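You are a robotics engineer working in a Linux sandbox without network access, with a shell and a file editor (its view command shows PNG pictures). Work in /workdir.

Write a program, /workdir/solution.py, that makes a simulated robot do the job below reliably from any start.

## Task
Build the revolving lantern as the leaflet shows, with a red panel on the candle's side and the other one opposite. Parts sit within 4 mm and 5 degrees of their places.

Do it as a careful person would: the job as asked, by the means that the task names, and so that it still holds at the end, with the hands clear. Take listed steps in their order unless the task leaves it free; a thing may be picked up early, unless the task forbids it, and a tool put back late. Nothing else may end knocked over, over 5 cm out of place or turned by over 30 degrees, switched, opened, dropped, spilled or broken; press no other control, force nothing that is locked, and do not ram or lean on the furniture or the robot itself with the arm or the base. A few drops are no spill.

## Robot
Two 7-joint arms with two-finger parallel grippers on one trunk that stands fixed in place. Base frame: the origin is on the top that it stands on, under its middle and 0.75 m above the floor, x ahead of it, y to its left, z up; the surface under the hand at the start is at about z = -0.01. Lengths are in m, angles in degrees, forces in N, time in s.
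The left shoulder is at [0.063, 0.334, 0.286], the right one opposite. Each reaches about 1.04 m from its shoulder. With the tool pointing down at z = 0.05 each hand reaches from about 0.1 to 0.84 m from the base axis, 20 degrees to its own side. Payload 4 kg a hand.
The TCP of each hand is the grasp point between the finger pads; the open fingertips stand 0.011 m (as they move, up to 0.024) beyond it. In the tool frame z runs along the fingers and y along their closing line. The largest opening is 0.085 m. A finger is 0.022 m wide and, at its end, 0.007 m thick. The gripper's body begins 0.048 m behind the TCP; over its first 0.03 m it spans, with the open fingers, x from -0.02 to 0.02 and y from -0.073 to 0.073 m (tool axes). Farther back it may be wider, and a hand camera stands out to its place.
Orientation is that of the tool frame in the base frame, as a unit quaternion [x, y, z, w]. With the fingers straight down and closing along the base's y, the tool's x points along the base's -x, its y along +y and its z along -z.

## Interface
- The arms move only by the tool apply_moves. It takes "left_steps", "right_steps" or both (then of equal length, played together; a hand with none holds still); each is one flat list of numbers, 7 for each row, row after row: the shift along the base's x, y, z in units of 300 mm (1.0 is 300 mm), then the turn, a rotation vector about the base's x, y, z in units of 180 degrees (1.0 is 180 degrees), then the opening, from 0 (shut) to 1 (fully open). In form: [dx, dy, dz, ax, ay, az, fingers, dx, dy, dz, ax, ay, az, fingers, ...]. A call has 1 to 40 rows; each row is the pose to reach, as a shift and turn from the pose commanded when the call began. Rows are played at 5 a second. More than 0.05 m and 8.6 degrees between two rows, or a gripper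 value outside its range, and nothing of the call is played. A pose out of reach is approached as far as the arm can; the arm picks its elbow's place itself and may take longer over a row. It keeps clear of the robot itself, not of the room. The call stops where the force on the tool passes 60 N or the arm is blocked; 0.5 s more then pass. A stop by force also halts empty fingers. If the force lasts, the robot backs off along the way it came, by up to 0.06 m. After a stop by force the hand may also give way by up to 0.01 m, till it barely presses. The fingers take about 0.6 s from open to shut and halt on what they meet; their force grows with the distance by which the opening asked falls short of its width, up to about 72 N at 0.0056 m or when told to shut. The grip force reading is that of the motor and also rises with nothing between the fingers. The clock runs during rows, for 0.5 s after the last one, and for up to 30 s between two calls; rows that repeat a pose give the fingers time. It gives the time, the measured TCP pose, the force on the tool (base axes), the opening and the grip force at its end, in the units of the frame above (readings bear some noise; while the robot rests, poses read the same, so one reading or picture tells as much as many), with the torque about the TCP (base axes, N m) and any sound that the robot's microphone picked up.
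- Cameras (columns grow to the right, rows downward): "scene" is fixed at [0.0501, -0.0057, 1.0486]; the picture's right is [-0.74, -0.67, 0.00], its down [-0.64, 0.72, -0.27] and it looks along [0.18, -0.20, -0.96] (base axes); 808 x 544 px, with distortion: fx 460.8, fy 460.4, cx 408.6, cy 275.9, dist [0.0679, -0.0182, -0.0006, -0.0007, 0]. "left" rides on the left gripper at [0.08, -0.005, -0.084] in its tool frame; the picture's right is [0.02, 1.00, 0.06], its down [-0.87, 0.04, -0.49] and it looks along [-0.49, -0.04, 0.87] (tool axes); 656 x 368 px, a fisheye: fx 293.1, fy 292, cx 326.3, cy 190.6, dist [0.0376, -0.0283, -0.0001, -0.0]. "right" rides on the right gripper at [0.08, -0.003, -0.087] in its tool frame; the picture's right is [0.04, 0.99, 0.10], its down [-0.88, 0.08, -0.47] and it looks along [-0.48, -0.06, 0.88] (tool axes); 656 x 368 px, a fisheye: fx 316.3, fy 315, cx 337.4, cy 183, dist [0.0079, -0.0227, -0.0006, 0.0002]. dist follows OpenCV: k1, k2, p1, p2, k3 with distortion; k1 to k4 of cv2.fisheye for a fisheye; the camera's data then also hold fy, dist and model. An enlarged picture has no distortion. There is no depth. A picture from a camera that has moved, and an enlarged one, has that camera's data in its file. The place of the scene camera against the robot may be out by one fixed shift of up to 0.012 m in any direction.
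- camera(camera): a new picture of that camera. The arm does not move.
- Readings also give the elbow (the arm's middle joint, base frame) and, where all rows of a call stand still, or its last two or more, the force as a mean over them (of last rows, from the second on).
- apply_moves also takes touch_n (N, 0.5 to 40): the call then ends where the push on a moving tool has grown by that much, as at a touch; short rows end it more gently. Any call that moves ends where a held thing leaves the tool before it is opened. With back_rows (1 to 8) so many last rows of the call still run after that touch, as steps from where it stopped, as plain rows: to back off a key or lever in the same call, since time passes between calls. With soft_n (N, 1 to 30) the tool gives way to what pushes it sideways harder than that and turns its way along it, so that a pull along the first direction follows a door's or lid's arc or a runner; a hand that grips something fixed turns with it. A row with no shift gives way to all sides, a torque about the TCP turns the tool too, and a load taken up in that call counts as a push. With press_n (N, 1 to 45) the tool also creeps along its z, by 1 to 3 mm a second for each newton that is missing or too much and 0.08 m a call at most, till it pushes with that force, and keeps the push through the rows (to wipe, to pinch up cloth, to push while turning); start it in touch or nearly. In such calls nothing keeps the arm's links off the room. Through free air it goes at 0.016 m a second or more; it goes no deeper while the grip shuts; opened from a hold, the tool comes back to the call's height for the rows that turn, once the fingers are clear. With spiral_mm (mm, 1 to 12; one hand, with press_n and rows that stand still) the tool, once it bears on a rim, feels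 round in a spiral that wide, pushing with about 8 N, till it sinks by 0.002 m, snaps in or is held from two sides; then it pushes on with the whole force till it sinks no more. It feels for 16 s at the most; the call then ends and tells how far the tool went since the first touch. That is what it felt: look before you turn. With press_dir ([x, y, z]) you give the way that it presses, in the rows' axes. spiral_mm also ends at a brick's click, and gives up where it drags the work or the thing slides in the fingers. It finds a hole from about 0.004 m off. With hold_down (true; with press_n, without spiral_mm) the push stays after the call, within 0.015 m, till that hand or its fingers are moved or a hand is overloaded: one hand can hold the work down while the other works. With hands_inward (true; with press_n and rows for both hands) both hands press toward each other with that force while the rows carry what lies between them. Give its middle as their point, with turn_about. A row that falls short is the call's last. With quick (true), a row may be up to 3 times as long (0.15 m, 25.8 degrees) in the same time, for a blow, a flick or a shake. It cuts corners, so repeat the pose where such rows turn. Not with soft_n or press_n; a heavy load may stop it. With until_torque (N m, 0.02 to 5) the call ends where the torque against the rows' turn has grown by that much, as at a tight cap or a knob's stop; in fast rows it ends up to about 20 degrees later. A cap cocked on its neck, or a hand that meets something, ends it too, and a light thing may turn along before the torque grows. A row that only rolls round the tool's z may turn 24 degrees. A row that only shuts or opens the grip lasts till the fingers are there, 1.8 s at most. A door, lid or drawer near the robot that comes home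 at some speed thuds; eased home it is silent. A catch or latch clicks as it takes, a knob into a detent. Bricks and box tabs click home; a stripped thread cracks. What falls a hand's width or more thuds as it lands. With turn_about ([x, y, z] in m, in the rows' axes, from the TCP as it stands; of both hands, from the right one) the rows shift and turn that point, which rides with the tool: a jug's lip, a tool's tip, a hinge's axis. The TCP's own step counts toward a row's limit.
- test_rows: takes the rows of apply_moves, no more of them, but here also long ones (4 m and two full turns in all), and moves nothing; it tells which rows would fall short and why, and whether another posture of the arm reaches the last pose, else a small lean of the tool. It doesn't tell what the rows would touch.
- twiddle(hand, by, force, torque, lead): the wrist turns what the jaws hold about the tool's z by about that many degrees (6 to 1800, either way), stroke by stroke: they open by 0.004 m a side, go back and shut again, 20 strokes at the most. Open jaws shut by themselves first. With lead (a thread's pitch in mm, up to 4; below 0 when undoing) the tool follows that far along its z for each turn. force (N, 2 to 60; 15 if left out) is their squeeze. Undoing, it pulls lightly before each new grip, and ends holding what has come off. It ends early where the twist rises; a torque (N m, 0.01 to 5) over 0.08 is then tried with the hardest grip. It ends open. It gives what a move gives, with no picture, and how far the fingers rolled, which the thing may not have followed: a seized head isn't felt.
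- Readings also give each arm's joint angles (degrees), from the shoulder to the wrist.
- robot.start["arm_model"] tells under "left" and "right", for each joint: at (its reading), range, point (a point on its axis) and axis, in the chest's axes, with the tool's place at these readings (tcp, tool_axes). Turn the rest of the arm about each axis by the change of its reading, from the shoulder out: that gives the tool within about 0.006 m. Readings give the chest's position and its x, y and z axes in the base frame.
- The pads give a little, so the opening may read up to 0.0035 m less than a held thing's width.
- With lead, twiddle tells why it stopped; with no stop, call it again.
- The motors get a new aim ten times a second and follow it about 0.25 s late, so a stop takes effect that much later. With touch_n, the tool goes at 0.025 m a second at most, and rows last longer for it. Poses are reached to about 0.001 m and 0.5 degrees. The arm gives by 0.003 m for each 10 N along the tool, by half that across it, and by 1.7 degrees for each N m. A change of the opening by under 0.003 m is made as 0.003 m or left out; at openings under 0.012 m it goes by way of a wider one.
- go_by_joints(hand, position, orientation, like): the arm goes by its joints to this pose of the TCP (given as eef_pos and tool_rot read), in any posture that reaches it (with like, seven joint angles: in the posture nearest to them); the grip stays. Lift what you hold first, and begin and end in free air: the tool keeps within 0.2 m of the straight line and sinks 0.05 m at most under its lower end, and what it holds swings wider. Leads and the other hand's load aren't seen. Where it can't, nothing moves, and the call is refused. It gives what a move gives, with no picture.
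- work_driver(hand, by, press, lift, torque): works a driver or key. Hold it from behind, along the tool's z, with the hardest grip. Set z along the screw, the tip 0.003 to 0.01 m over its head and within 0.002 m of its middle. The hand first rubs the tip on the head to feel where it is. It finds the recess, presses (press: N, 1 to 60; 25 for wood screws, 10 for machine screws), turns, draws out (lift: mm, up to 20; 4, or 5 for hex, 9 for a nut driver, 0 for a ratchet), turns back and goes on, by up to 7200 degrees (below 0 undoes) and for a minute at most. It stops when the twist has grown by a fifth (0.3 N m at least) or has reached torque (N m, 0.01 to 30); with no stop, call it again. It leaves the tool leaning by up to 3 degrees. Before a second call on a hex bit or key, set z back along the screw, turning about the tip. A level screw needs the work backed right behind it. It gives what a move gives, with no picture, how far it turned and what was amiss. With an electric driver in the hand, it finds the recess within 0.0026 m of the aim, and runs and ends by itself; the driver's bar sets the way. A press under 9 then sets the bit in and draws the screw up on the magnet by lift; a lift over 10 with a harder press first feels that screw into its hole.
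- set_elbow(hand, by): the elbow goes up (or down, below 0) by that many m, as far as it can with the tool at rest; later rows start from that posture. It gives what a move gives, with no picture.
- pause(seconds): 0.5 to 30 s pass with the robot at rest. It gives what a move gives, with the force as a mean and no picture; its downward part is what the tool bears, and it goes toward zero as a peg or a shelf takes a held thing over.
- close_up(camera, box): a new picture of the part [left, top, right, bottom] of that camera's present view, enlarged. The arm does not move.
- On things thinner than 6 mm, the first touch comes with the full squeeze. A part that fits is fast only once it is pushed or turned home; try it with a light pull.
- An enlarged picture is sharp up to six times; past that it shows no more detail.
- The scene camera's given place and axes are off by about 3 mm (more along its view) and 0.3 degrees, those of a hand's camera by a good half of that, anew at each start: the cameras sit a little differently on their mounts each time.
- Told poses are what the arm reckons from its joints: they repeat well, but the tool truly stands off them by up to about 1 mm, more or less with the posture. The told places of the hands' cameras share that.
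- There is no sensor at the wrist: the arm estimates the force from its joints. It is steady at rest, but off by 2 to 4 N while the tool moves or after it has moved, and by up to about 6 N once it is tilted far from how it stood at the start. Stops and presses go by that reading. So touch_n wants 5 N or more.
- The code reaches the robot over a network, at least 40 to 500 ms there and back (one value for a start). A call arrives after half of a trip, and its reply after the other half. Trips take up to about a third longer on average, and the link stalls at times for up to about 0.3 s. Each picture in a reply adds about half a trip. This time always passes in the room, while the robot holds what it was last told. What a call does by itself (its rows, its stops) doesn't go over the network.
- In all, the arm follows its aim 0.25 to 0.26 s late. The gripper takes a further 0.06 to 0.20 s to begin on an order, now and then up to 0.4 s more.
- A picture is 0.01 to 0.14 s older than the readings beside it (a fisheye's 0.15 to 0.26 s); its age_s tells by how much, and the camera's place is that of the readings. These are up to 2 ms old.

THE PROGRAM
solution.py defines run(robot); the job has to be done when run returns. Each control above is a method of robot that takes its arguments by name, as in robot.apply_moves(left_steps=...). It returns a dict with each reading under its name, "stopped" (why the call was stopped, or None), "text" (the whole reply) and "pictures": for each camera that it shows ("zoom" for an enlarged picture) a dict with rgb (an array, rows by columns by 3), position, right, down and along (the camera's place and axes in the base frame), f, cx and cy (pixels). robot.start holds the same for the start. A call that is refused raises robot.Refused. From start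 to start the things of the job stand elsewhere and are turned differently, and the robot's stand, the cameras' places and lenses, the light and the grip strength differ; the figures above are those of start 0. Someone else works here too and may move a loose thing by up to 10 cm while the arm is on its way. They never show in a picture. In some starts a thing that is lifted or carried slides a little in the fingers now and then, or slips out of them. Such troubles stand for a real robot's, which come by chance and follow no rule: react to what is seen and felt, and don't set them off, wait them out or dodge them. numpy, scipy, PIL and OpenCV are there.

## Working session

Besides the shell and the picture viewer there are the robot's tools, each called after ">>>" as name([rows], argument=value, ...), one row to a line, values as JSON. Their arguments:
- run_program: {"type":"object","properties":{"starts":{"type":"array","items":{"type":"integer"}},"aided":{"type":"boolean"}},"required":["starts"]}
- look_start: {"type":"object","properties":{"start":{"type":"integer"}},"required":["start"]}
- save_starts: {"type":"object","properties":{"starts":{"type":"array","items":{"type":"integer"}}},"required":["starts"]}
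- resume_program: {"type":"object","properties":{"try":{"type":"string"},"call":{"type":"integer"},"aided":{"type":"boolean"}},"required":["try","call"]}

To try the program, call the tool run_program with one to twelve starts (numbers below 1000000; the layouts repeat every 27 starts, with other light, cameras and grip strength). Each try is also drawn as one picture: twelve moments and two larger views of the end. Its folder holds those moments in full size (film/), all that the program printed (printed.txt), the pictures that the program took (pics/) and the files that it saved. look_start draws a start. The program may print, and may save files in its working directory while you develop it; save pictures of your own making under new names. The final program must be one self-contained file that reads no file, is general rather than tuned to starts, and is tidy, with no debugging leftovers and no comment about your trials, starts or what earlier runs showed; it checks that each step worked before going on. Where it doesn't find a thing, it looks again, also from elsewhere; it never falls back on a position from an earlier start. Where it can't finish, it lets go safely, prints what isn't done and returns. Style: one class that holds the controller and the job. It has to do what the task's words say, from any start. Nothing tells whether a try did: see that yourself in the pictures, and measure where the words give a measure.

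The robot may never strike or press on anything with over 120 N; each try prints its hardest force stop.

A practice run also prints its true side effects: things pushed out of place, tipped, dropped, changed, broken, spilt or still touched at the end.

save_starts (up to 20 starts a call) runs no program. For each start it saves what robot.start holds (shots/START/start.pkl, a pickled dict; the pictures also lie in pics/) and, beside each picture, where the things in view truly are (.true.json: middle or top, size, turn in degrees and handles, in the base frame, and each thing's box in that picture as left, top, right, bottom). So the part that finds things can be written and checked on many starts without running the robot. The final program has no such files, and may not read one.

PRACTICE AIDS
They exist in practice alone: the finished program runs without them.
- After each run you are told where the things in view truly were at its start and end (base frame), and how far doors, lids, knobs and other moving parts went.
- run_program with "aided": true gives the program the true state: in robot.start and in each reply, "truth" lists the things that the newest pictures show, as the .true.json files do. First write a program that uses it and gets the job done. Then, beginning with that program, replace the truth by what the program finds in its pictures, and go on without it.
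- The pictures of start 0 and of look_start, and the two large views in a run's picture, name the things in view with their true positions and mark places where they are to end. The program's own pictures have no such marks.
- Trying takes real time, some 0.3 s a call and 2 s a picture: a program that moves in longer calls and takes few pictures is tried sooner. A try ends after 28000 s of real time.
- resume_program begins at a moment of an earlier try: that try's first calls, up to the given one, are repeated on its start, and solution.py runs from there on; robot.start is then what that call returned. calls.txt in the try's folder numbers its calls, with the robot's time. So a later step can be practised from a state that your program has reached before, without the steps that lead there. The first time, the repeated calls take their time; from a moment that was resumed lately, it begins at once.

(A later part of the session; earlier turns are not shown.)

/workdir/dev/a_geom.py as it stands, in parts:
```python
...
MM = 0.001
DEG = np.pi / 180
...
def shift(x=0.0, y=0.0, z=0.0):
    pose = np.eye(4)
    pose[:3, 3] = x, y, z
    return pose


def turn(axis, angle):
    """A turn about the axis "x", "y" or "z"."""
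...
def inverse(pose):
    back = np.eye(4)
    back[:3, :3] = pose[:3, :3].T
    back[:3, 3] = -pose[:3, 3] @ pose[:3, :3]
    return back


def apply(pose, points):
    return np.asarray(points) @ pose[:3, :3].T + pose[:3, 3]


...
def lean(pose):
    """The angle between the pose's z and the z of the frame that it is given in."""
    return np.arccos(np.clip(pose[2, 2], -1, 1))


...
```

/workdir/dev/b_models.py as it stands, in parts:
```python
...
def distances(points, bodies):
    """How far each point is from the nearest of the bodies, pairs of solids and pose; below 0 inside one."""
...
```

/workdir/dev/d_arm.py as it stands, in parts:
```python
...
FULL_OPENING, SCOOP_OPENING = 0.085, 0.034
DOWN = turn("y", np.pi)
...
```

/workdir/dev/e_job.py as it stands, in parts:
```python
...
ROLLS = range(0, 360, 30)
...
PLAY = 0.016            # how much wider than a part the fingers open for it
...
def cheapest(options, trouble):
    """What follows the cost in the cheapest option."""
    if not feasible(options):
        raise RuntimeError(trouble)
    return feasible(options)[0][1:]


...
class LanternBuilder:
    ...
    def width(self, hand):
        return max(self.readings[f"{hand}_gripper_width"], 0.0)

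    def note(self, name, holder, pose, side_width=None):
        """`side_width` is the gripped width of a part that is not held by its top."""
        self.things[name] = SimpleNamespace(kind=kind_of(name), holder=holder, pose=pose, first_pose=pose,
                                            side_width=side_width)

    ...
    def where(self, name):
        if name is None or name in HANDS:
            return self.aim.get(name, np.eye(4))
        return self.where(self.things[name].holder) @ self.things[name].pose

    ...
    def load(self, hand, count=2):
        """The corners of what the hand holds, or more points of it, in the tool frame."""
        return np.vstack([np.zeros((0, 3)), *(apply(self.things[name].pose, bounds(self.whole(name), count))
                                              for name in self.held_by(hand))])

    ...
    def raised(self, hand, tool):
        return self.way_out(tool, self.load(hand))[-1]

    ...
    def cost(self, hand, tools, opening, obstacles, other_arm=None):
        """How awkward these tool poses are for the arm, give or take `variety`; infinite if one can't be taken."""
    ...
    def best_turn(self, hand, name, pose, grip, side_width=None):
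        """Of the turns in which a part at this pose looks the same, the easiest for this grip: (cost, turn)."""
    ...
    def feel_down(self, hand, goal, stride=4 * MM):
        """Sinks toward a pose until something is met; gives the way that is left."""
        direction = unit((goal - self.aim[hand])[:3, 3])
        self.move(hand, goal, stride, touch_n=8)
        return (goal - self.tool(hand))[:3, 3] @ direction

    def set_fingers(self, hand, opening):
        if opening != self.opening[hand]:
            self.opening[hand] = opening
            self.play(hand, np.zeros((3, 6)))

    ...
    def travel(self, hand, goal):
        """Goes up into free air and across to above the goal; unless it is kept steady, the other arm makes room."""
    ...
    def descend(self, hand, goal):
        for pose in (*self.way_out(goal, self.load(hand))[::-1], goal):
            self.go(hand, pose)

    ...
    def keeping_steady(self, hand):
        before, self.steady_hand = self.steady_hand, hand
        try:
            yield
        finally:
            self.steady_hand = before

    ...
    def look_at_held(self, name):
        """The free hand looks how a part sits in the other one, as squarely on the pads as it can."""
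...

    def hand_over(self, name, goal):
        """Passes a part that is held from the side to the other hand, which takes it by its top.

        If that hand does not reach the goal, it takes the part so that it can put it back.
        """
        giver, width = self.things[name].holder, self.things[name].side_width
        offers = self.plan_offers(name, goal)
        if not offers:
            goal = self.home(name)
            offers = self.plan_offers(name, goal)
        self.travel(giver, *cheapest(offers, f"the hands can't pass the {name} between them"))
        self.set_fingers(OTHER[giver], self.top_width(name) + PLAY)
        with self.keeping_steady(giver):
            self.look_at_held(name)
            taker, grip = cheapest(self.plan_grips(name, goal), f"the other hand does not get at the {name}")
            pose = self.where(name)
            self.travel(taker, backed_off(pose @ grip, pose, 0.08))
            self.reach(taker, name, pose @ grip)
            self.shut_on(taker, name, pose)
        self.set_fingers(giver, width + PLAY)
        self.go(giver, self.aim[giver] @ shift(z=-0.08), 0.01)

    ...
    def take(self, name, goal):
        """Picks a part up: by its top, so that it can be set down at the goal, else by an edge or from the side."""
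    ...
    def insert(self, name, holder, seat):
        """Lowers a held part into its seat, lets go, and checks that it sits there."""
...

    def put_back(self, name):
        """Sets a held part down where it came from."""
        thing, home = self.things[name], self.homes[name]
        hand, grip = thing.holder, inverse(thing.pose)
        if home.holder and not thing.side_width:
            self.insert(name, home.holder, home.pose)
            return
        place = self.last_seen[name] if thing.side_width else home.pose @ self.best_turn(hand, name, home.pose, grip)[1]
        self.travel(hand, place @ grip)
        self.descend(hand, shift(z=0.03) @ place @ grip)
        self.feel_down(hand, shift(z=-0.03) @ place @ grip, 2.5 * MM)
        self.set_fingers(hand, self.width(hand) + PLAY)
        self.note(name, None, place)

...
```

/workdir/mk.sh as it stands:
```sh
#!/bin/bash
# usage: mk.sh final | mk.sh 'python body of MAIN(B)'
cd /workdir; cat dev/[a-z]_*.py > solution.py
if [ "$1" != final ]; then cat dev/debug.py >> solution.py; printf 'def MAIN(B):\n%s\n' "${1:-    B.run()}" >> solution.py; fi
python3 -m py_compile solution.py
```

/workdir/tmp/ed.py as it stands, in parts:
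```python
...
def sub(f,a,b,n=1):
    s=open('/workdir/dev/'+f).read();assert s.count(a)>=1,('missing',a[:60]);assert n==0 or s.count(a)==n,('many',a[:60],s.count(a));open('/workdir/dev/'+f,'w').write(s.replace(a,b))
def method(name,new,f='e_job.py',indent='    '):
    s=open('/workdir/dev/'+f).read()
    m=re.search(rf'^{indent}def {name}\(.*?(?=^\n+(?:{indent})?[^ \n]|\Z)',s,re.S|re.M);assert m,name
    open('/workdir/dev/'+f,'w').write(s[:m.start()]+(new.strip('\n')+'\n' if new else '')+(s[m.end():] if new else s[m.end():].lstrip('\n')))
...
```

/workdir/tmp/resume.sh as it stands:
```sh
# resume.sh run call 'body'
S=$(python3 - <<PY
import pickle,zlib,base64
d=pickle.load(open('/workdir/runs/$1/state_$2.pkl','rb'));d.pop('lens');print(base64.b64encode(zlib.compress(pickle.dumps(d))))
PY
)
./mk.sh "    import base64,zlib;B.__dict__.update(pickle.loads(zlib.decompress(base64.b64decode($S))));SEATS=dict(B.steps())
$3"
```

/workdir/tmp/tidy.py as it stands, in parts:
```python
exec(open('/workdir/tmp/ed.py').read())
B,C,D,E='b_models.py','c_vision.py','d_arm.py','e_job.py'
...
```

```bash
cd /workdir; ls runs/035_start77 | head -30; sed -n 1,3p runs/035_start77/calls.txt | cut -c1-300; grep -n "" runs/035_start77/calls.txt | sed -n 270,300p | cut -c1-260; diff <(cat dev_bak029/e_job.py) dev/e_job.py | head -150
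```

```text
calls.txt
film
film.png
log.pkl
log.txt
pics
printed.txt
solution.py
state_0.pkl
v0.png
v1.png
v10.png
v2.png
v3.png
v4.png
v5.png
v6.png
v7.png
v8.png
v9.png
1 8.5 s go_by_joints
2 9.8 s pause
3 10.1 s close_up
270:270 546.6 s apply_moves
271:271 548.8 s apply_moves
272:272 550.5 s go_by_joints
273:273 552.7 s apply_moves
274:274 554.7 s apply_moves
275:275 556.3 s go_by_joints
276:276 558.9 s apply_moves
277:277 561.2 s apply_moves
278:278 563.7 s apply_moves
279:279 573.0 s apply_moves
280:280 582.3 s apply_moves
281:281 591.6 s apply_moves
282:282 601.0 s apply_moves
283:283 610.3 s apply_moves
284:284 619.6 s apply_moves
285:285 629.0 s apply_moves
286:286 638.3 s apply_moves
287:287 647.6 s apply_moves
288:288 649.2 s apply_moves
289:289 651.6 s apply_moves
290:290 654.1 s apply_moves
291:291 656.4 s apply_moves
292:292 658.6 s apply_moves
293:293 660.5 s go_by_joints
294:294 662.7 s apply_moves
295:295 664.7 s apply_moves
296:296 666.5 s apply_moves
297:297 668.9 s apply_moves
298:298 671.5 s apply_moves
299:299 673.3 s go_by_joints
300:300 674.5 s apply_moves
53a54
>         self.rack_offset = np.eye(4)
773c774
<         thing.pose = inverse(tool) @ pose
---
>         self.note(name, thing.holder, inverse(tool) @ pose, thing.side_width)
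812,813c813,814
<     def plan_bracing(self, name, plans):
<         """Picks a grip on a tight part, and a pose in which the other hand's shut fingers bear on the rack."""
---
>     def plan_pulls(self, name, goal):
>         """The ways to grip a tight part while the other hand bears on the rack: (cost, hand, grip, brace)."""
818c819
<         for cost, hand, grip in plans:
---
>         for cost, hand, grip in self.plan_grips(name, goal):
824c825,858
<         return cheapest(options, "the two hands find no room at the post rack")
---
>         return feasible(options)
> 
>     def make_room(self, hand, name, goal):
>         """Slides the post rack by the gripped tight part, a little way from its place, so that both hands get at it."""
>         rack, obstacles, options = self.where("post rack"), [STAND, *self.bodies("post rack")], []
>         place, grip = rack @ inverse(self.rack_offset), inverse(rack) @ self.aim[hand]
>         for x, y, yaw in itertools.product((0, 0.02, -0.02), (0, 0.03, -0.03), (0, 17, -17)):
>             pose = place @ shift(x, y) @ turn("z", yaw * DEG)
>             if distances(apply(pose, bounds(self.model("post rack"), 9)), obstacles).min() > 0.02:
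>                 self.note("post rack", None, pose)
>                 effort = self.cost(hand, [pose @ grip], self.top_width(name) + PLAY, obstacles) + 10 * np.hypot(x, y)
>                 options += [(effort + plan[0], pose) for plan in self.plan_pulls(name, goal)[:1]]
>         self.note("post rack", None, rack)
>         pose, = cheapest(options, "the post rack can't be slid to where both hands get at it")
>         self.move(hand, pose @ grip, 3 * MM)
>         pose = self.aim[hand] @ inverse(grip)
>         self.note("post rack", None, shift(*pose[:2, 3], rack[2, 3]) @ turn("z", heading(pose)))
>         self.rack_offset = inverse(place) @ self.where("post rack")
> 
>     def pull_up(self, hand, name):
>         """Pulls steadily on a tight part till it is out; where the arm gives under the pull, aims against that."""
>         start = aim = self.aim[hand]
>         force = float(np.clip(0.4 * self.readings[f"{hand}_gripper_force"], 8, 18))
>         for _ in range(90):
>             steps = np.outer(ramp(np.arange(40), -1, 4), step_between(self.aim[hand], aim) * (1, 1, 0, 1, 1, 1))
>             if self.play(hand, steps, press_n=force, press_dir=[0, 0, 1]):
>                 self.aim[hand] = self.tool(hand)
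>                 aim = nudged(start, step_between(self.tool(hand), aim))
>             else:
>                 self.aim[hand] = shift(z=(self.tool(hand) - aim)[2, 3]) @ aim
>             self.check_load(hand)
>             if self.aim[hand][2, 3] > start[2, 3] + 0.03:
>                 return
>         raise RuntimeError(f"the {name} does not come out of the rack")
827,828c861,862
<         """Draws a tight part out of the rack with a steady pull, while the other hand holds the rack down."""
<         helper, start = OTHER[hand], self.tool(hand)[2, 3]
---
>         """Draws a tight part out of the rack while the other hand holds the rack down."""
>         helper = OTHER[hand]
839,846c873
<             pull = float(np.clip(0.4 * self.readings[f"{hand}_gripper_force"], 8, 18))
<             for _ in range(90):
<                 self.play(hand, np.zeros((40, 6)), press_n=pull, press_dir=[0, 0, 1])
<                 self.aim[hand] = self.tool(hand)
<                 self.check_load(hand)
<                 if self.aim[hand][2, 3] > start + 0.03:
<                     return
<             raise RuntimeError(f"the {name} does not come out of the rack")
---
>             self.pull_up(hand, name)
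851a879,896
>     def take_tight(self, hand, name, goal):
>         """Takes a part that this hand has gripped and found tight in the post rack."""
>         try:
>             if self.variety or not self.plan_pulls(name, goal):
>                 self.make_room(hand, name, goal)
>         finally:
>             self.set_fingers(hand, self.top_width(name) + PLAY)
>         hand, grip, brace = cheapest(self.plan_pulls(name, goal), "the two hands find no room at the post rack")
>         source = self.things[name]
>         self.grasp(hand, name, grip)
>         try:
>             self.draw_out(hand, name, brace)
>         except (RuntimeError, self.robot.Refused):
>             if name in self.things and self.where(name)[2, 3] < self.last_seen[name][2, 3] + 0.03:
>                 self.set_fingers(hand, self.top_width(name) + PLAY)
>                 self.things[name] = source
>             raise
> 
866d910
<                 self.set_fingers(hand, self.top_width(name) + PLAY)
868,870c912
<                 hand, grip, brace = self.plan_bracing(name, top_plans)
<                 self.grasp(hand, name, grip)
<                 self.draw_out(hand, name, brace)
---
>                 self.take_tight(hand, name, goal)
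910a953,955
>             self.travel(hand, self.aim[hand])
>             with self.keeping_steady(hand), suppress(RuntimeError):
>                 self.look_at_held(name)
```

```bash
cd /workdir; cat tmp/ed.py; cat > tmp/p36.py <<'EOF'
exec(open('tmp/ed.py').read())
F='dev/e_job.py'
sub(F,'''            self.travel(hand, self.aim[hand])
            with self.keeping_steady(hand), suppress(RuntimeError):
                self.look_at_held(name)
            raise RuntimeError(f"the {name} did not come''','''            self.check_grip(hand, name)
            raise RuntimeError(f"the {name} did not come''')
sub(F,'''    def hand_over(self, name, goal):''','''    def check_grip(self, hand, name):
        """Lifts a part that may have turned in the fingers into free air, for the other hand to look at."""
        self.travel(hand, self.aim[hand])
        with self.keeping_steady(hand), suppress(RuntimeError):
            self.look_at_held(name)

    def hand_over(self, name, goal):''')
sub(F,'''                self.things[name] = source
            raise

''','''                self.things[name] = source
            raise
        self.homes[name] = self.homes["spindle"]        # an empty seat that does not bind
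        self.aim[hand] = self.tool(hand)
        if lean(self.where(name)) > DEG:
            self.check_grip(hand, name)

''')
method('put_back','''    def open_place(self, name):
        """A pose on open table in which the hand can let go of its part, with the part as low as may be."""
        thing, obstacles, options = self.things[name], self.obstacles(name), []
        spots = np.array(list(itertools.product(np.arange(0.15, 0.5, 0.05), np.arange(-0.5, 0.51, 0.05), [self.table])))
        spots = spots[np.argsort(-distances(spots, obstacles[:-1]))[:12]]
        for spot, yaw, tilt in itertools.product(spots, ROLLS, range(-60, 61, 6)):
            tool = turn("z", yaw * DEG) @ DOWN @ turn("y", tilt * DEG)
            points = apply(tool, self.load(thing.holder))
            tool = shift(*spot - (*points.mean(0)[:2], points[:, 2].min())) @ tool
            effort = self.cost(thing.holder, [tool, self.raised(thing.holder, tool)], FULL_OPENING / 2, obstacles)
            options.append((effort + 200 * np.ptp(points[:, 2]), tool @ thing.pose))
        return cheapest(options, f"there is no place to lay the {name} down")[0]

    def put_back(self, name):
        """Sets a held part down where it came from or, if the hand does not get it there, on open table."""
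        thing, home = self.things[name], self.homes[name]
        hand, grip = thing.holder, inverse(thing.pose)
        effort, spin = self.best_turn(hand, name, self.home(name), grip)
        if thing.side_width:
            place = self.last_seen[name]
        elif np.isinf(effort):
            place = self.open_place(name)
        elif home.holder:
            self.insert(name, home.holder, home.pose)
            return
        else:
            place = home.pose @ spin
        self.travel(hand, place @ grip)
        self.descend(hand, shift(z=0.03) @ place @ grip)
        self.feel_down(hand, shift(z=-0.03) @ place @ grip, 2.5 * MM)
        self.set_fingers(hand, self.width(hand) + PLAY)
        self.note(name, None, place)
''')
EOF
python3 tmp/p36.py; grep -n "def put_back" -B16 -A28 dev/e_job.py | tail -12; bash tmp/resume.sh 033_start77 232 "    B.build_in('post 4',SEATS['post 4'])"
```

```text
import re
def sub(f,a,b,n=1):
    s=open('/workdir/dev/'+f).read();assert s.count(a)>=1,('missing',a[:60]);assert n==0 or s.count(a)==n,('many',a[:60],s.count(a));open('/workdir/dev/'+f,'w').write(s.replace(a,b))
def method(name,new,f='e_job.py',indent='    '):
    s=open('/workdir/dev/'+f).read()
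    m=re.search(rf'^{indent}def {name}\(.*?(?=^\n+(?:{indent})?[^ \n]|\Z)',s,re.S|re.M);assert m,name
    open('/workdir/dev/'+f,'w').write(s[:m.start()]+(new.strip('\n')+'\n' if new else '')+(s[m.end():] if new else s[m.end():].lstrip('\n')))
def func(f,name,new): method(name,new,f,'')
981-        try:
982-            while True:
983-                try:
984-                    return action()
985-                except (RuntimeError, self.robot.Refused) as trouble:
986-                    self.variety = 4 * troubles.count(str(trouble))
987-                    troubles.append(str(trouble))
988-                    if len(troubles) == tries:
989-                        raise
990-                    print(f"{trouble}; trying again")
991-                    if remedy:
992-                        remedy()Traceback (most recent call last):
  File "/workdir/tmp/p36.py", line 3, in <module>
    sub(F,'''            self.travel(hand, self.aim[hand])
    ~~~^^^^^^^^^^^^^^^^^^^^^^^^^^^^^^^^^^^^^^^^^^^^^^^^^^^
                with self.keeping_steady(hand), suppress(RuntimeError):
                ^^^^^^^^^^^^^^^^^^^^^^^^^^^^^^^^^^^^^^^^^^^^^^^^^^^^^^^
                    self.look_at_held(name)
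                    ^^^^^^^^^^^^^^^^^^^^^^^
                raise RuntimeError(f"the {name} did not come''','''            self.check_grip(hand, name)
                ^^^^^^^^^^^^^^^^^^^^^^^^^^^^^^^^^^^^^^^^^^^^^^^^^^^^^^^^^^^^^^^^^^^^^^^^^^^^^^^^^^^^^^^^^^
                raise RuntimeError(f"the {name} did not come''')
                ^^^^^^^^^^^^^^^^^^^^^^^^^^^^^^^^^^^^^^^^^^^^^^^^
  File "<string>", line 3, in sub
FileNotFoundError: [Errno 2] No such file or directory: '/workdir/dev/dev/e_job.py'
```

```bash
cd /workdir; sed -i "s#F='dev/e_job.py'#F='e_job.py'#" tmp/p36.py; cat >> tmp/p36.py <<'EOF'
sub(F,'''            self.put_back(name)
            self.take(name, goal)
''','''            self.put_back(name)
            raise RuntimeError(f"the {name} had to be set down for a new grip")
''')
EOF
python3 tmp/p36.py; grep -n "def put_back" -A22 dev/e_job.py | tail -6; bash tmp/resume.sh 033_start77 232 "    B.build_in('post 4',SEATS['post 4'])"
```

```text
1002-        self.set_fingers(hand, self.width(hand) + PLAY)
1003-        self.note(name, None, place)
1004-
1005-    def persist(self, action, remedy=None, tries=12):
1006-        """Does an action; where it fails, applies the remedy and repeats it, in other ways if a trouble recurs."""
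1007-        troubles = []
```

>>> resume_program(try="033_start77", call=232, aided=true)

```text
start 77: the program ran to its end; ended at 707 s after 90 calls; force stops 0; side effects: none; picture: runs/036_start77/film.png
truly, at the start (base frame, m): 
truly, at the end (base frame, m): lantern base middle [0.231, 0.284, 0.012], turned -144.0 degrees; lantern post middle [0.304, 0.273, 0.068], turned 36.0 degrees; lantern post middle [0.159, 0.296, 0.068], turned -145.0 degrees; lantern post middle [0.22, 0.212, 0.068], turned -144.0 degrees; lantern post middle [0.243, 0.357, 0.068], turned -144.0 degrees; spindle middle [0.232, 0.284, 0.043], turned 26.0 degrees; short candle middle [0.221, 0.3, 0.036], turned 98.0 degrees; fish drum middle [0.232, 0.285, 0.075], turned 60.0 degrees; red panel middle [0.148, 0.021, 0.049], turned -73.0 degrees; yellow panel middle [0.184, 0.031, 0.049], turned -73.0 degrees; yellow panel middle [0.219, 0.042, 0.049], turned -73.0 degrees; red panel middle [0.256, 0.053, 0.049], turned -73.0 degrees; lantern crown middle [0.266, -0.179, 0.013], turned -54.0 degrees; post rack middle [0.201, 0.517, 0.008], turned -79.0 degrees; leaflet middle [0.503, 0.202, 0.118], turned -66.0 degrees; panel rack middle [0.202, 0.037, 0.006], turned -73.0 degrees
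real 280 cpu 27
```

```bash
cd /workdir; sed -n '/draw_out/,$p' runs/036*/log.txt | cut -c1-200 | grep -v STOP
```

```text
 651.6   draw_out right post 4 <198.8 498.5 43.6 y132.1 t-35.0> -> None 
 662.8   go_by_joints left <107.0 514.7 315.9 y55.6 t4.8> -> None q [-116.8, 16.9, 2.8, 113.2, -25.3, 101.9, 73.9] dq 3
 665.0   follow left . -> None q [-135.1, 30.6, 11.5, 119.0, -22.3, 106.5, 88.2] dq 12
 666.3    fit#12 v5 look_at_held post 4 share 0.91 size 1.001 d [ 0.5 -4.8 -3. ] [-1.5 -0.2 -0.3]
 669.0   take post 4 <242.1 356.8 20.0 y125.7 t0.0> -> None 
 680.7   go_by_joints left <280.0 620.0 360.0 y-0.0 t-0.0> -> None q [-53.9, 7.1, -1.1, 89.2, 0.2, 83.9, 53.0] dq 1
 680.7   follow left . -> None q [-53.9, 7.1, -1.1, 89.2, 0.2, 83.9, 53.0] dq 1
 685.0   go_by_joints right <241.5 258.4 327.5 y120.9 t37.9> -> None q [55.2, 29.0, -2.6, 76.0, -36.8, 61.4, 77.6] dq 3
 686.3   follow right . -> None q [49.4, 26.6, -4.9, 81.1, -37.4, 64.5, 86.7] dq 5
 687.7    fit#13 v6 fit_held post 4 share 0.25 size 0.998 d [-0.   0.1 -0.1] [-0.1  0.1 -0. ]
 687.7    fit#14 v6 fit_held post 4 share 0.51 size 1.002 d [-1.1  1.2 -0.4] [-0.1  0.2  0.1]
 687.7    fit#15 v6 refit base share 0.81 size 1.000 d [1.8 0.7 0. ] [-0.  -0.   0.3]
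 694.8    fit#16 v7 fit_held post 4 share 0.27 size 0.997 d [-0.2 -0.2 -0.1] [-0.1  0.2 -0. ]
 694.8    fit#17 v7 fit_held post 4 share 0.40 size 0.998 d [-0.1  0.5 -6.7] [-0.   0.   0.1]
 694.8    fit#18 v7 refit base share 0.73 size 1.000 d [-0.2 -0.5  0. ] [ 0.  -0.   0.1]
 701.2   feel_down right <248.6 350.1 124.6 y126.5 t37.5> 0.0025 -> 0.0044 w 0.0168 g 42.7 F [0.4, -1.4, 5.9] e [ 0.6 -0.3  4.4  0.   0.2 -0.3]
 703.2   set_fingers right 0.0327 -> None w 0.0328 g 0.1 F [0.9, 0.4, 0.2] e [ 0.6 -0.4  4.4 -0.   0.1 -0.4]
 706.1    fit#19 v8 refit base share 0.83 size 1.000 d [-0.   0.5 -0. ] [ 0.1  0.  -0.1]
 706.1    fit#20 v8 fit_seated post 4 share 0.88 size 1.003 d [ 0.1 -0.1  0.3] [0.1 0.  0. ]
 706.1   insert post 4 base <52.2 -52.2 26.0 y0.0 t0.0> -> None 
 706.1   build_in post 4 <52.2 -52.2 26.0 y0.0 t0.0> -> None 
```

```bash
cd /workdir; cp -r dev dev_bak036; ./mk.sh; python3 tmp/unused.py; awk 'length>120' dev/[a-z]_*.py | head; for s in 104 131 158 185 140 156 144 149; do echo -n "$s:$((s%27)) "; done
```

```text
unused func __getattr__
104:23 131:23 158:23 185:23 140:5 156:21 144:9 149:14 
```

>>> run_program(starts=[104,131,158,185,140,156,144,149], aided=true)

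```text
start 104: the program ran to its end; ended at 1066 s after 502 calls; force stops 0; side effects: none; picture: runs/037_start104/film.png
truly, at the start (base frame, m): lantern base middle [0.231, 0.284, 0.012], turned -144.0 degrees; lantern post middle [0.195, 0.471, 0.068], turned 86.0 degrees; lantern post middle [0.202, 0.564, 0.068], turned 174.0 degrees; lantern post middle [0.206, 0.61, 0.068], turned -2.0 degrees; lantern post middle [0.191, 0.425, 0.068], turned 176.0 degrees; spindle middle [0.199, 0.517, 0.043], turned 117.0 degrees; short candle middle [0.115, 0.559, 0.009], turned -117.0 degrees; fish drum middle [0.3, 0.499, 0.02], turned 43.0 degrees; red panel middle [0.148, 0.021, 0.049], turned -73.0 degrees; yellow panel middle [0.184, 0.031, 0.049], turned -73.0 degrees; yellow panel middle [0.219, 0.042, 0.049], turned -73.0 degrees; red panel middle [0.257, 0.054, 0.049], turned -73.0 degrees; lantern crown middle [0.266, -0.179, 0.013], turned -54.0 degrees; leaflet middle [0.503, 0.202, 0.118], turned -66.0 degrees; panel rack middle [0.202, 0.037, 0.006], turned -73.0 degrees; mosquito coil box middle [0.647, 0.624, 0.058], turned -89.0 degrees
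truly, at the end (base frame, m): 
the right hand did not get where it was sent; trying again
the crown is not where it was; trying again
The lantern is built.
real 1146 cpu 158

start 131: the program ran to its end; ended at 940 s after 478 calls; force stops 0; side effects: none; picture: runs/037_start131/film.png
truly, at the start (base frame, m): 
truly, at the end (base frame, m): 
The lantern is built.
real 1041 cpu 125

start 158: the program ran to its end; ended at 858 s after 488 calls; force stops 0; side effects: none; picture: runs/037_start158/film.png
truly, at the start (base frame, m): lantern base middle [0.231, 0.284, 0.012], turned -144.0 degrees; lantern post middle [0.195, 0.471, 0.068], turned 87.0 degrees; lantern post middle [0.202, 0.564, 0.068], turned 174.0 degrees; lantern post middle [0.206, 0.61, 0.068], turned -2.0 degrees; lantern post middle [0.191, 0.425, 0.068], turned 175.0 degrees; spindle middle [0.199, 0.517, 0.043], turned 117.0 degrees; short candle middle [0.115, 0.559, 0.009], turned -117.0 degrees; fish drum middle [0.3, 0.499, 0.02], turned 43.0 degrees; red panel middle [0.148, 0.021, 0.049], turned -73.0 degrees; yellow panel middle [0.184, 0.031, 0.049], turned -73.0 degrees; yellow panel middle [0.219, 0.042, 0.049], turned -73.0 degrees; red panel middle [0.257, 0.054, 0.049], turned -73.0 degrees; lantern crown middle [0.266, -0.179, 0.013], turned -54.0 degrees; leaflet middle [0.503, 0.202, 0.118], turned -66.0 degrees; post rack middle [0.199, 0.517, 0.008], turned -94.0 degrees; panel rack middle [0.202, 0.037, 0.006], turned -73.0 degrees
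truly, at the end (base frame, m): 
the spindle slipped out of the left hand; trying again
The lantern is built.
real 967 cpu 126

start 185: the program ran to its end; ended at 798 s after 456 calls; force stops 0; side effects: none; picture: runs/037_start185/film.png
truly, at the start (base frame, m): 
truly, at the end (base frame, m): 
The lantern is built.
real 909 cpu 120

start 140: the program ran to its end; ended at 1168 s after 526 calls; force stops 0; side effects: none; picture: runs/037_start140/film.png
truly, at the start (base frame, m): lantern base middle [0.309, 0.129, 0.01], turned -127.0 degrees; lantern post middle [0.237, 0.5, 0.072], turned 74.0 degrees; lantern post middle [0.223, 0.451, 0.072], turned -108.0 degrees; lantern post middle [0.209, 0.402, 0.072], turned 76.0 degrees; lantern post middle [0.181, 0.304, 0.072], turned 74.0 degrees; spindle middle [0.195, 0.353, 0.044], turned 2.0 degrees; short candle middle [0.419, 0.55, 0.007], turned -70.0 degrees; fish drum middle [0.134, 0.146, 0.019], turned -123.0 degrees; red panel middle [0.234, -0.06, 0.05], turned -103.0 degrees; yellow panel middle [0.194, -0.051, 0.05], turned 77.0 degrees; yellow panel middle [0.154, -0.041, 0.05], turned -103.0 degrees; red panel middle [0.274, -0.069, 0.05], turned 77.0 degrees; lantern crown middle [0.327, -0.288, 0.011], turned 96.0 degrees; stack of craft paper middle [0.629, 0.553, -0.003], turned -50.0 degrees; mosquito coil box middle [0.758, 0.471, 0.055], turned -134.0 degrees; leaflet middle [0.594, 0.198, 0.116], turned -95.0 degrees
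truly, at the end (base frame, m): lantern base middle [0.31, 0.129, 0.01], turned -127.0 degrees; lantern post middle [0.321, 0.048, 0.072], turned 53.0 degrees; lantern post middle [0.23, 0.117, 0.072], turned 143.0 degrees; lantern post middle [0.39, 0.14, 0.072], turned -37.0 degrees; lantern post middle [0.299, 0.209, 0.072], turned -37.0 degrees; spindle middle [0.31, 0.129, 0.044], turned -137.0 degrees; short candle middle [0.293, 0.141, 0.036], turned 149.0 degrees; fish drum middle [0.31, 0.128, 0.08], turned -130.0 degrees; red panel middle [0.264, 0.162, 0.075], turned -127.0 degrees; yellow panel middle [0.277, 0.083, 0.075], turned 143.0 degrees; yellow panel middle [0.346, 0.174, 0.075], turned -37.0 degrees; red panel middle [0.356, 0.094, 0.075], turned 53.0 degrees; lantern crown middle [0.31, 0.129, 0.153], turned 53.0 degrees; post rack middle [0.208, 0.402, 0.005], turned -106.0 degrees
the crown is not where it was; trying again
The lantern is built.
real 1336 cpu 146

start 156: the program ran to its end; ended at 944 s after 490 calls; force stops 0; side effects: none; picture: runs/037_start156/film.png
truly, at the start (base frame, m): lantern base middle [0.14, 0.187, 0.013], turned 95.0 degrees; lantern post middle [0.232, 0.353, 0.072], turned 109.0 degrees; lantern post middle [0.195, 0.495, 0.072], turned 109.0 degrees; lantern post middle [0.22, 0.4, 0.072], turned -76.0 degrees; lantern post middle [0.245, 0.305, 0.072], turned 15.0 degrees; spindle middle [0.207, 0.447, 0.045], turned 149.0 degrees; short candle middle [0.343, 0.366, 0.01], turned -89.0 degrees; fish drum middle [0.35, 0.202, 0.021], turned 103.0 degrees; red panel middle [0.195, -0.024, 0.051], turned -106.0 degrees; yellow panel middle [0.157, -0.013, 0.051], turned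 74.0 degrees; yellow panel middle [0.119, -0.003, 0.051], turned -106.0 degrees; red panel middle [0.232, -0.034, 0.051], turned 74.0 degrees; lantern crown middle [0.356, -0.259, 0.014], turned -1.0 degrees; leaflet middle [0.571, 0.111, 0.136], turned -91.0 degrees; stack of craft paper middle [0.443, 0.703, 0.0], turned -54.0 degrees; panel rack middle [0.176, -0.018, 0.006], turned -106.0 degrees
truly, at the end (base frame, m): lantern base middle [0.141, 0.188, 0.013], turned 96.0 degrees; lantern post middle [0.081, 0.237, 0.072], turned -84.0 degrees; lantern post middle [0.092, 0.128, 0.072], turned 5.0 degrees; lantern post middle [0.201, 0.138, 0.072], turned -174.0 degrees; lantern post middle [0.19, 0.248, 0.072], turned 6.0 degrees; spindle middle [0.141, 0.188, 0.045], turned 140.0 degrees; short candle middle [0.162, 0.189, 0.038], turned -69.0 degrees; fish drum middle [0.142, 0.187, 0.08], turned -11.0 degrees; red panel middle [0.197, 0.193, 0.075], turned -84.0 degrees; yellow panel middle [0.135, 0.242, 0.075], turned 6.0 degrees; yellow panel middle [0.146, 0.133, 0.075], turned -174.0 degrees; red panel middle [0.087, 0.182, 0.075], turned 96.0 degrees; lantern crown middle [0.141, 0.188, 0.149], turned 96.0 degrees; stack of craft paper middle [0.443, 0.703, 0.0], turned -54.0 degrees; post rack middle [0.219, 0.4, 0.008], turned -75.0 degrees
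the crown slipped out of the right hand; trying again
The lantern is built.
real 1023 cpu 142

start 144: the program ran to its end; ended at 796 s after 415 calls; force stops 0; side effects: none; picture: runs/037_start144/film.png
truly, at the start (base frame, m): lantern base middle [0.192, 0.094, 0.014], turned -113.0 degrees; lantern post middle [0.247, 0.454, 0.078], turned 84.0 degrees; lantern post middle [0.241, 0.401, 0.078], turned -100.0 degrees; lantern post middle [0.235, 0.349, 0.078], turned -97.0 degrees; lantern post middle [0.229, 0.296, 0.078], turned -4.0 degrees; spindle middle [0.223, 0.244, 0.049], turned -11.0 degrees; short candle middle [0.385, 0.24, 0.011], turned 70.0 degrees; fish drum middle [0.357, 0.296, 0.022], turned 79.0 degrees; red panel middle [0.226, -0.109, 0.055], turned 81.0 degrees; yellow panel middle [0.267, -0.116, 0.055], turned 81.0 degrees; yellow panel middle [0.351, -0.13, 0.055], turned -99.0 degrees; red panel middle [0.309, -0.123, 0.055], turned -99.0 degrees; lantern crown middle [0.305, -0.42, 0.015], turned -27.0 degrees; leaflet middle [0.548, 0.13, 0.126], turned -95.0 degrees; panel rack middle [0.288, -0.12, 0.006], turned -99.0 degrees; post rack middle [0.235, 0.349, 0.009], turned -96.0 degrees
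truly, at the end (base frame, m): lantern base middle [0.192, 0.094, 0.014], turned -113.0 degrees; lantern post middle [0.224, 0.017, 0.078], turned -23.0 degrees; lantern post middle [0.115, 0.062, 0.078], turned 157.0 degrees; lantern post middle [0.27, 0.125, 0.078], turned -112.0 degrees; lantern post middle [0.161, 0.172, 0.078], turned -23.0 degrees; spindle middle [0.192, 0.094, 0.049], turned 45.0 degrees; short candle middle [0.171, 0.103, 0.04], turned -42.0 degrees; fish drum middle [0.193, 0.095, 0.086], turned 41.0 degrees; red panel middle [0.138, 0.116, 0.08], turned 67.0 degrees; yellow panel middle [0.17, 0.039, 0.08], turned 157.0 degrees; yellow panel middle [0.216, 0.148, 0.08], turned -23.0 degrees; red panel middle [0.247, 0.071, 0.08], turned -113.0 degrees; lantern crown middle [0.193, 0.094, 0.161], turned 67.0 degrees; post rack middle [0.235, 0.349, 0.009], turned -96.0 degrees; stack of craft paper middle [0.528, 0.524, 0.0], turned -68.0 degrees
The lantern is built.
real 866 cpu 107

start 149: the program ran to its end; ended at 1238 s after 493 calls; force stops 0; side effects: none; picture: runs/037_start149/film.png
truly, at the start (base frame, m): lantern base middle [0.284, -0.262, 0.013], turned -86.0 degrees; lantern post middle [0.124, -0.086, 0.07], turned -16.0 degrees; lantern post middle [0.095, -0.224, 0.07], turned 78.0 degrees; lantern post middle [0.114, -0.132, 0.07], turned -101.0 degrees; lantern post middle [0.105, -0.178, 0.07], turned -14.0 degrees; spindle middle [0.134, -0.041, 0.044], turned -26.0 degrees; short candle middle [0.322, -0.066, 0.01], turned 176.0 degrees; fish drum middle [0.38, -0.117, 0.02], turned -49.0 degrees; red panel middle [0.421, -0.415, 0.049], turned 101.0 degrees; yellow panel middle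 [0.345, -0.43, 0.049], turned -79.0 degrees; yellow panel middle [0.308, -0.437, 0.049], turned -79.0 degrees; red panel middle [0.382, -0.422, 0.049], turned 101.0 degrees; lantern crown middle [0.267, -0.676, 0.014], turned -11.0 degrees; leaflet middle [0.583, -0.305, 0.131], turned -88.0 degrees; stack of craft paper middle [0.512, -0.745, 0.001], turned -52.0 degrees; mosquito coil box middle [0.723, 0.007, 0.061], turned 102.0 degrees
truly, at the end (base frame, m): lantern base middle [0.285, -0.263, 0.013], turned -86.0 degrees; lantern post middle [0.237, -0.319, 0.07], turned -86.0 degrees; lantern post middle [0.333, -0.207, 0.07], turned 94.0 degrees; lantern post middle [0.229, -0.214, 0.07], turned -176.0 degrees; lantern post middle [0.341, -0.311, 0.07], turned 4.0 degrees; spindle middle [0.285, -0.263, 0.044], turned -85.0 degrees; short candle middle [0.265, -0.265, 0.036], turned -105.0 degrees; fish drum middle [0.285, -0.263, 0.077], turned -165.0 degrees; red panel middle [0.233, -0.266, 0.072], turned -86.0 degrees; yellow panel middle [0.289, -0.315, 0.072], turned 5.0 degrees; yellow panel middle [0.282, -0.21, 0.072], turned 4.0 degrees; red panel middle [0.337, -0.259, 0.072], turned 94.0 degrees; lantern crown middle [0.285, -0.262, 0.143], turned 4.0 degrees; panel rack middle [0.363, -0.426, 0.006], turned -79.0 degrees; stack of craft paper middle [0.512, -0.745, 0.001], turned -52.0 degrees
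The lantern is built.
real 1381 cpu 116
```

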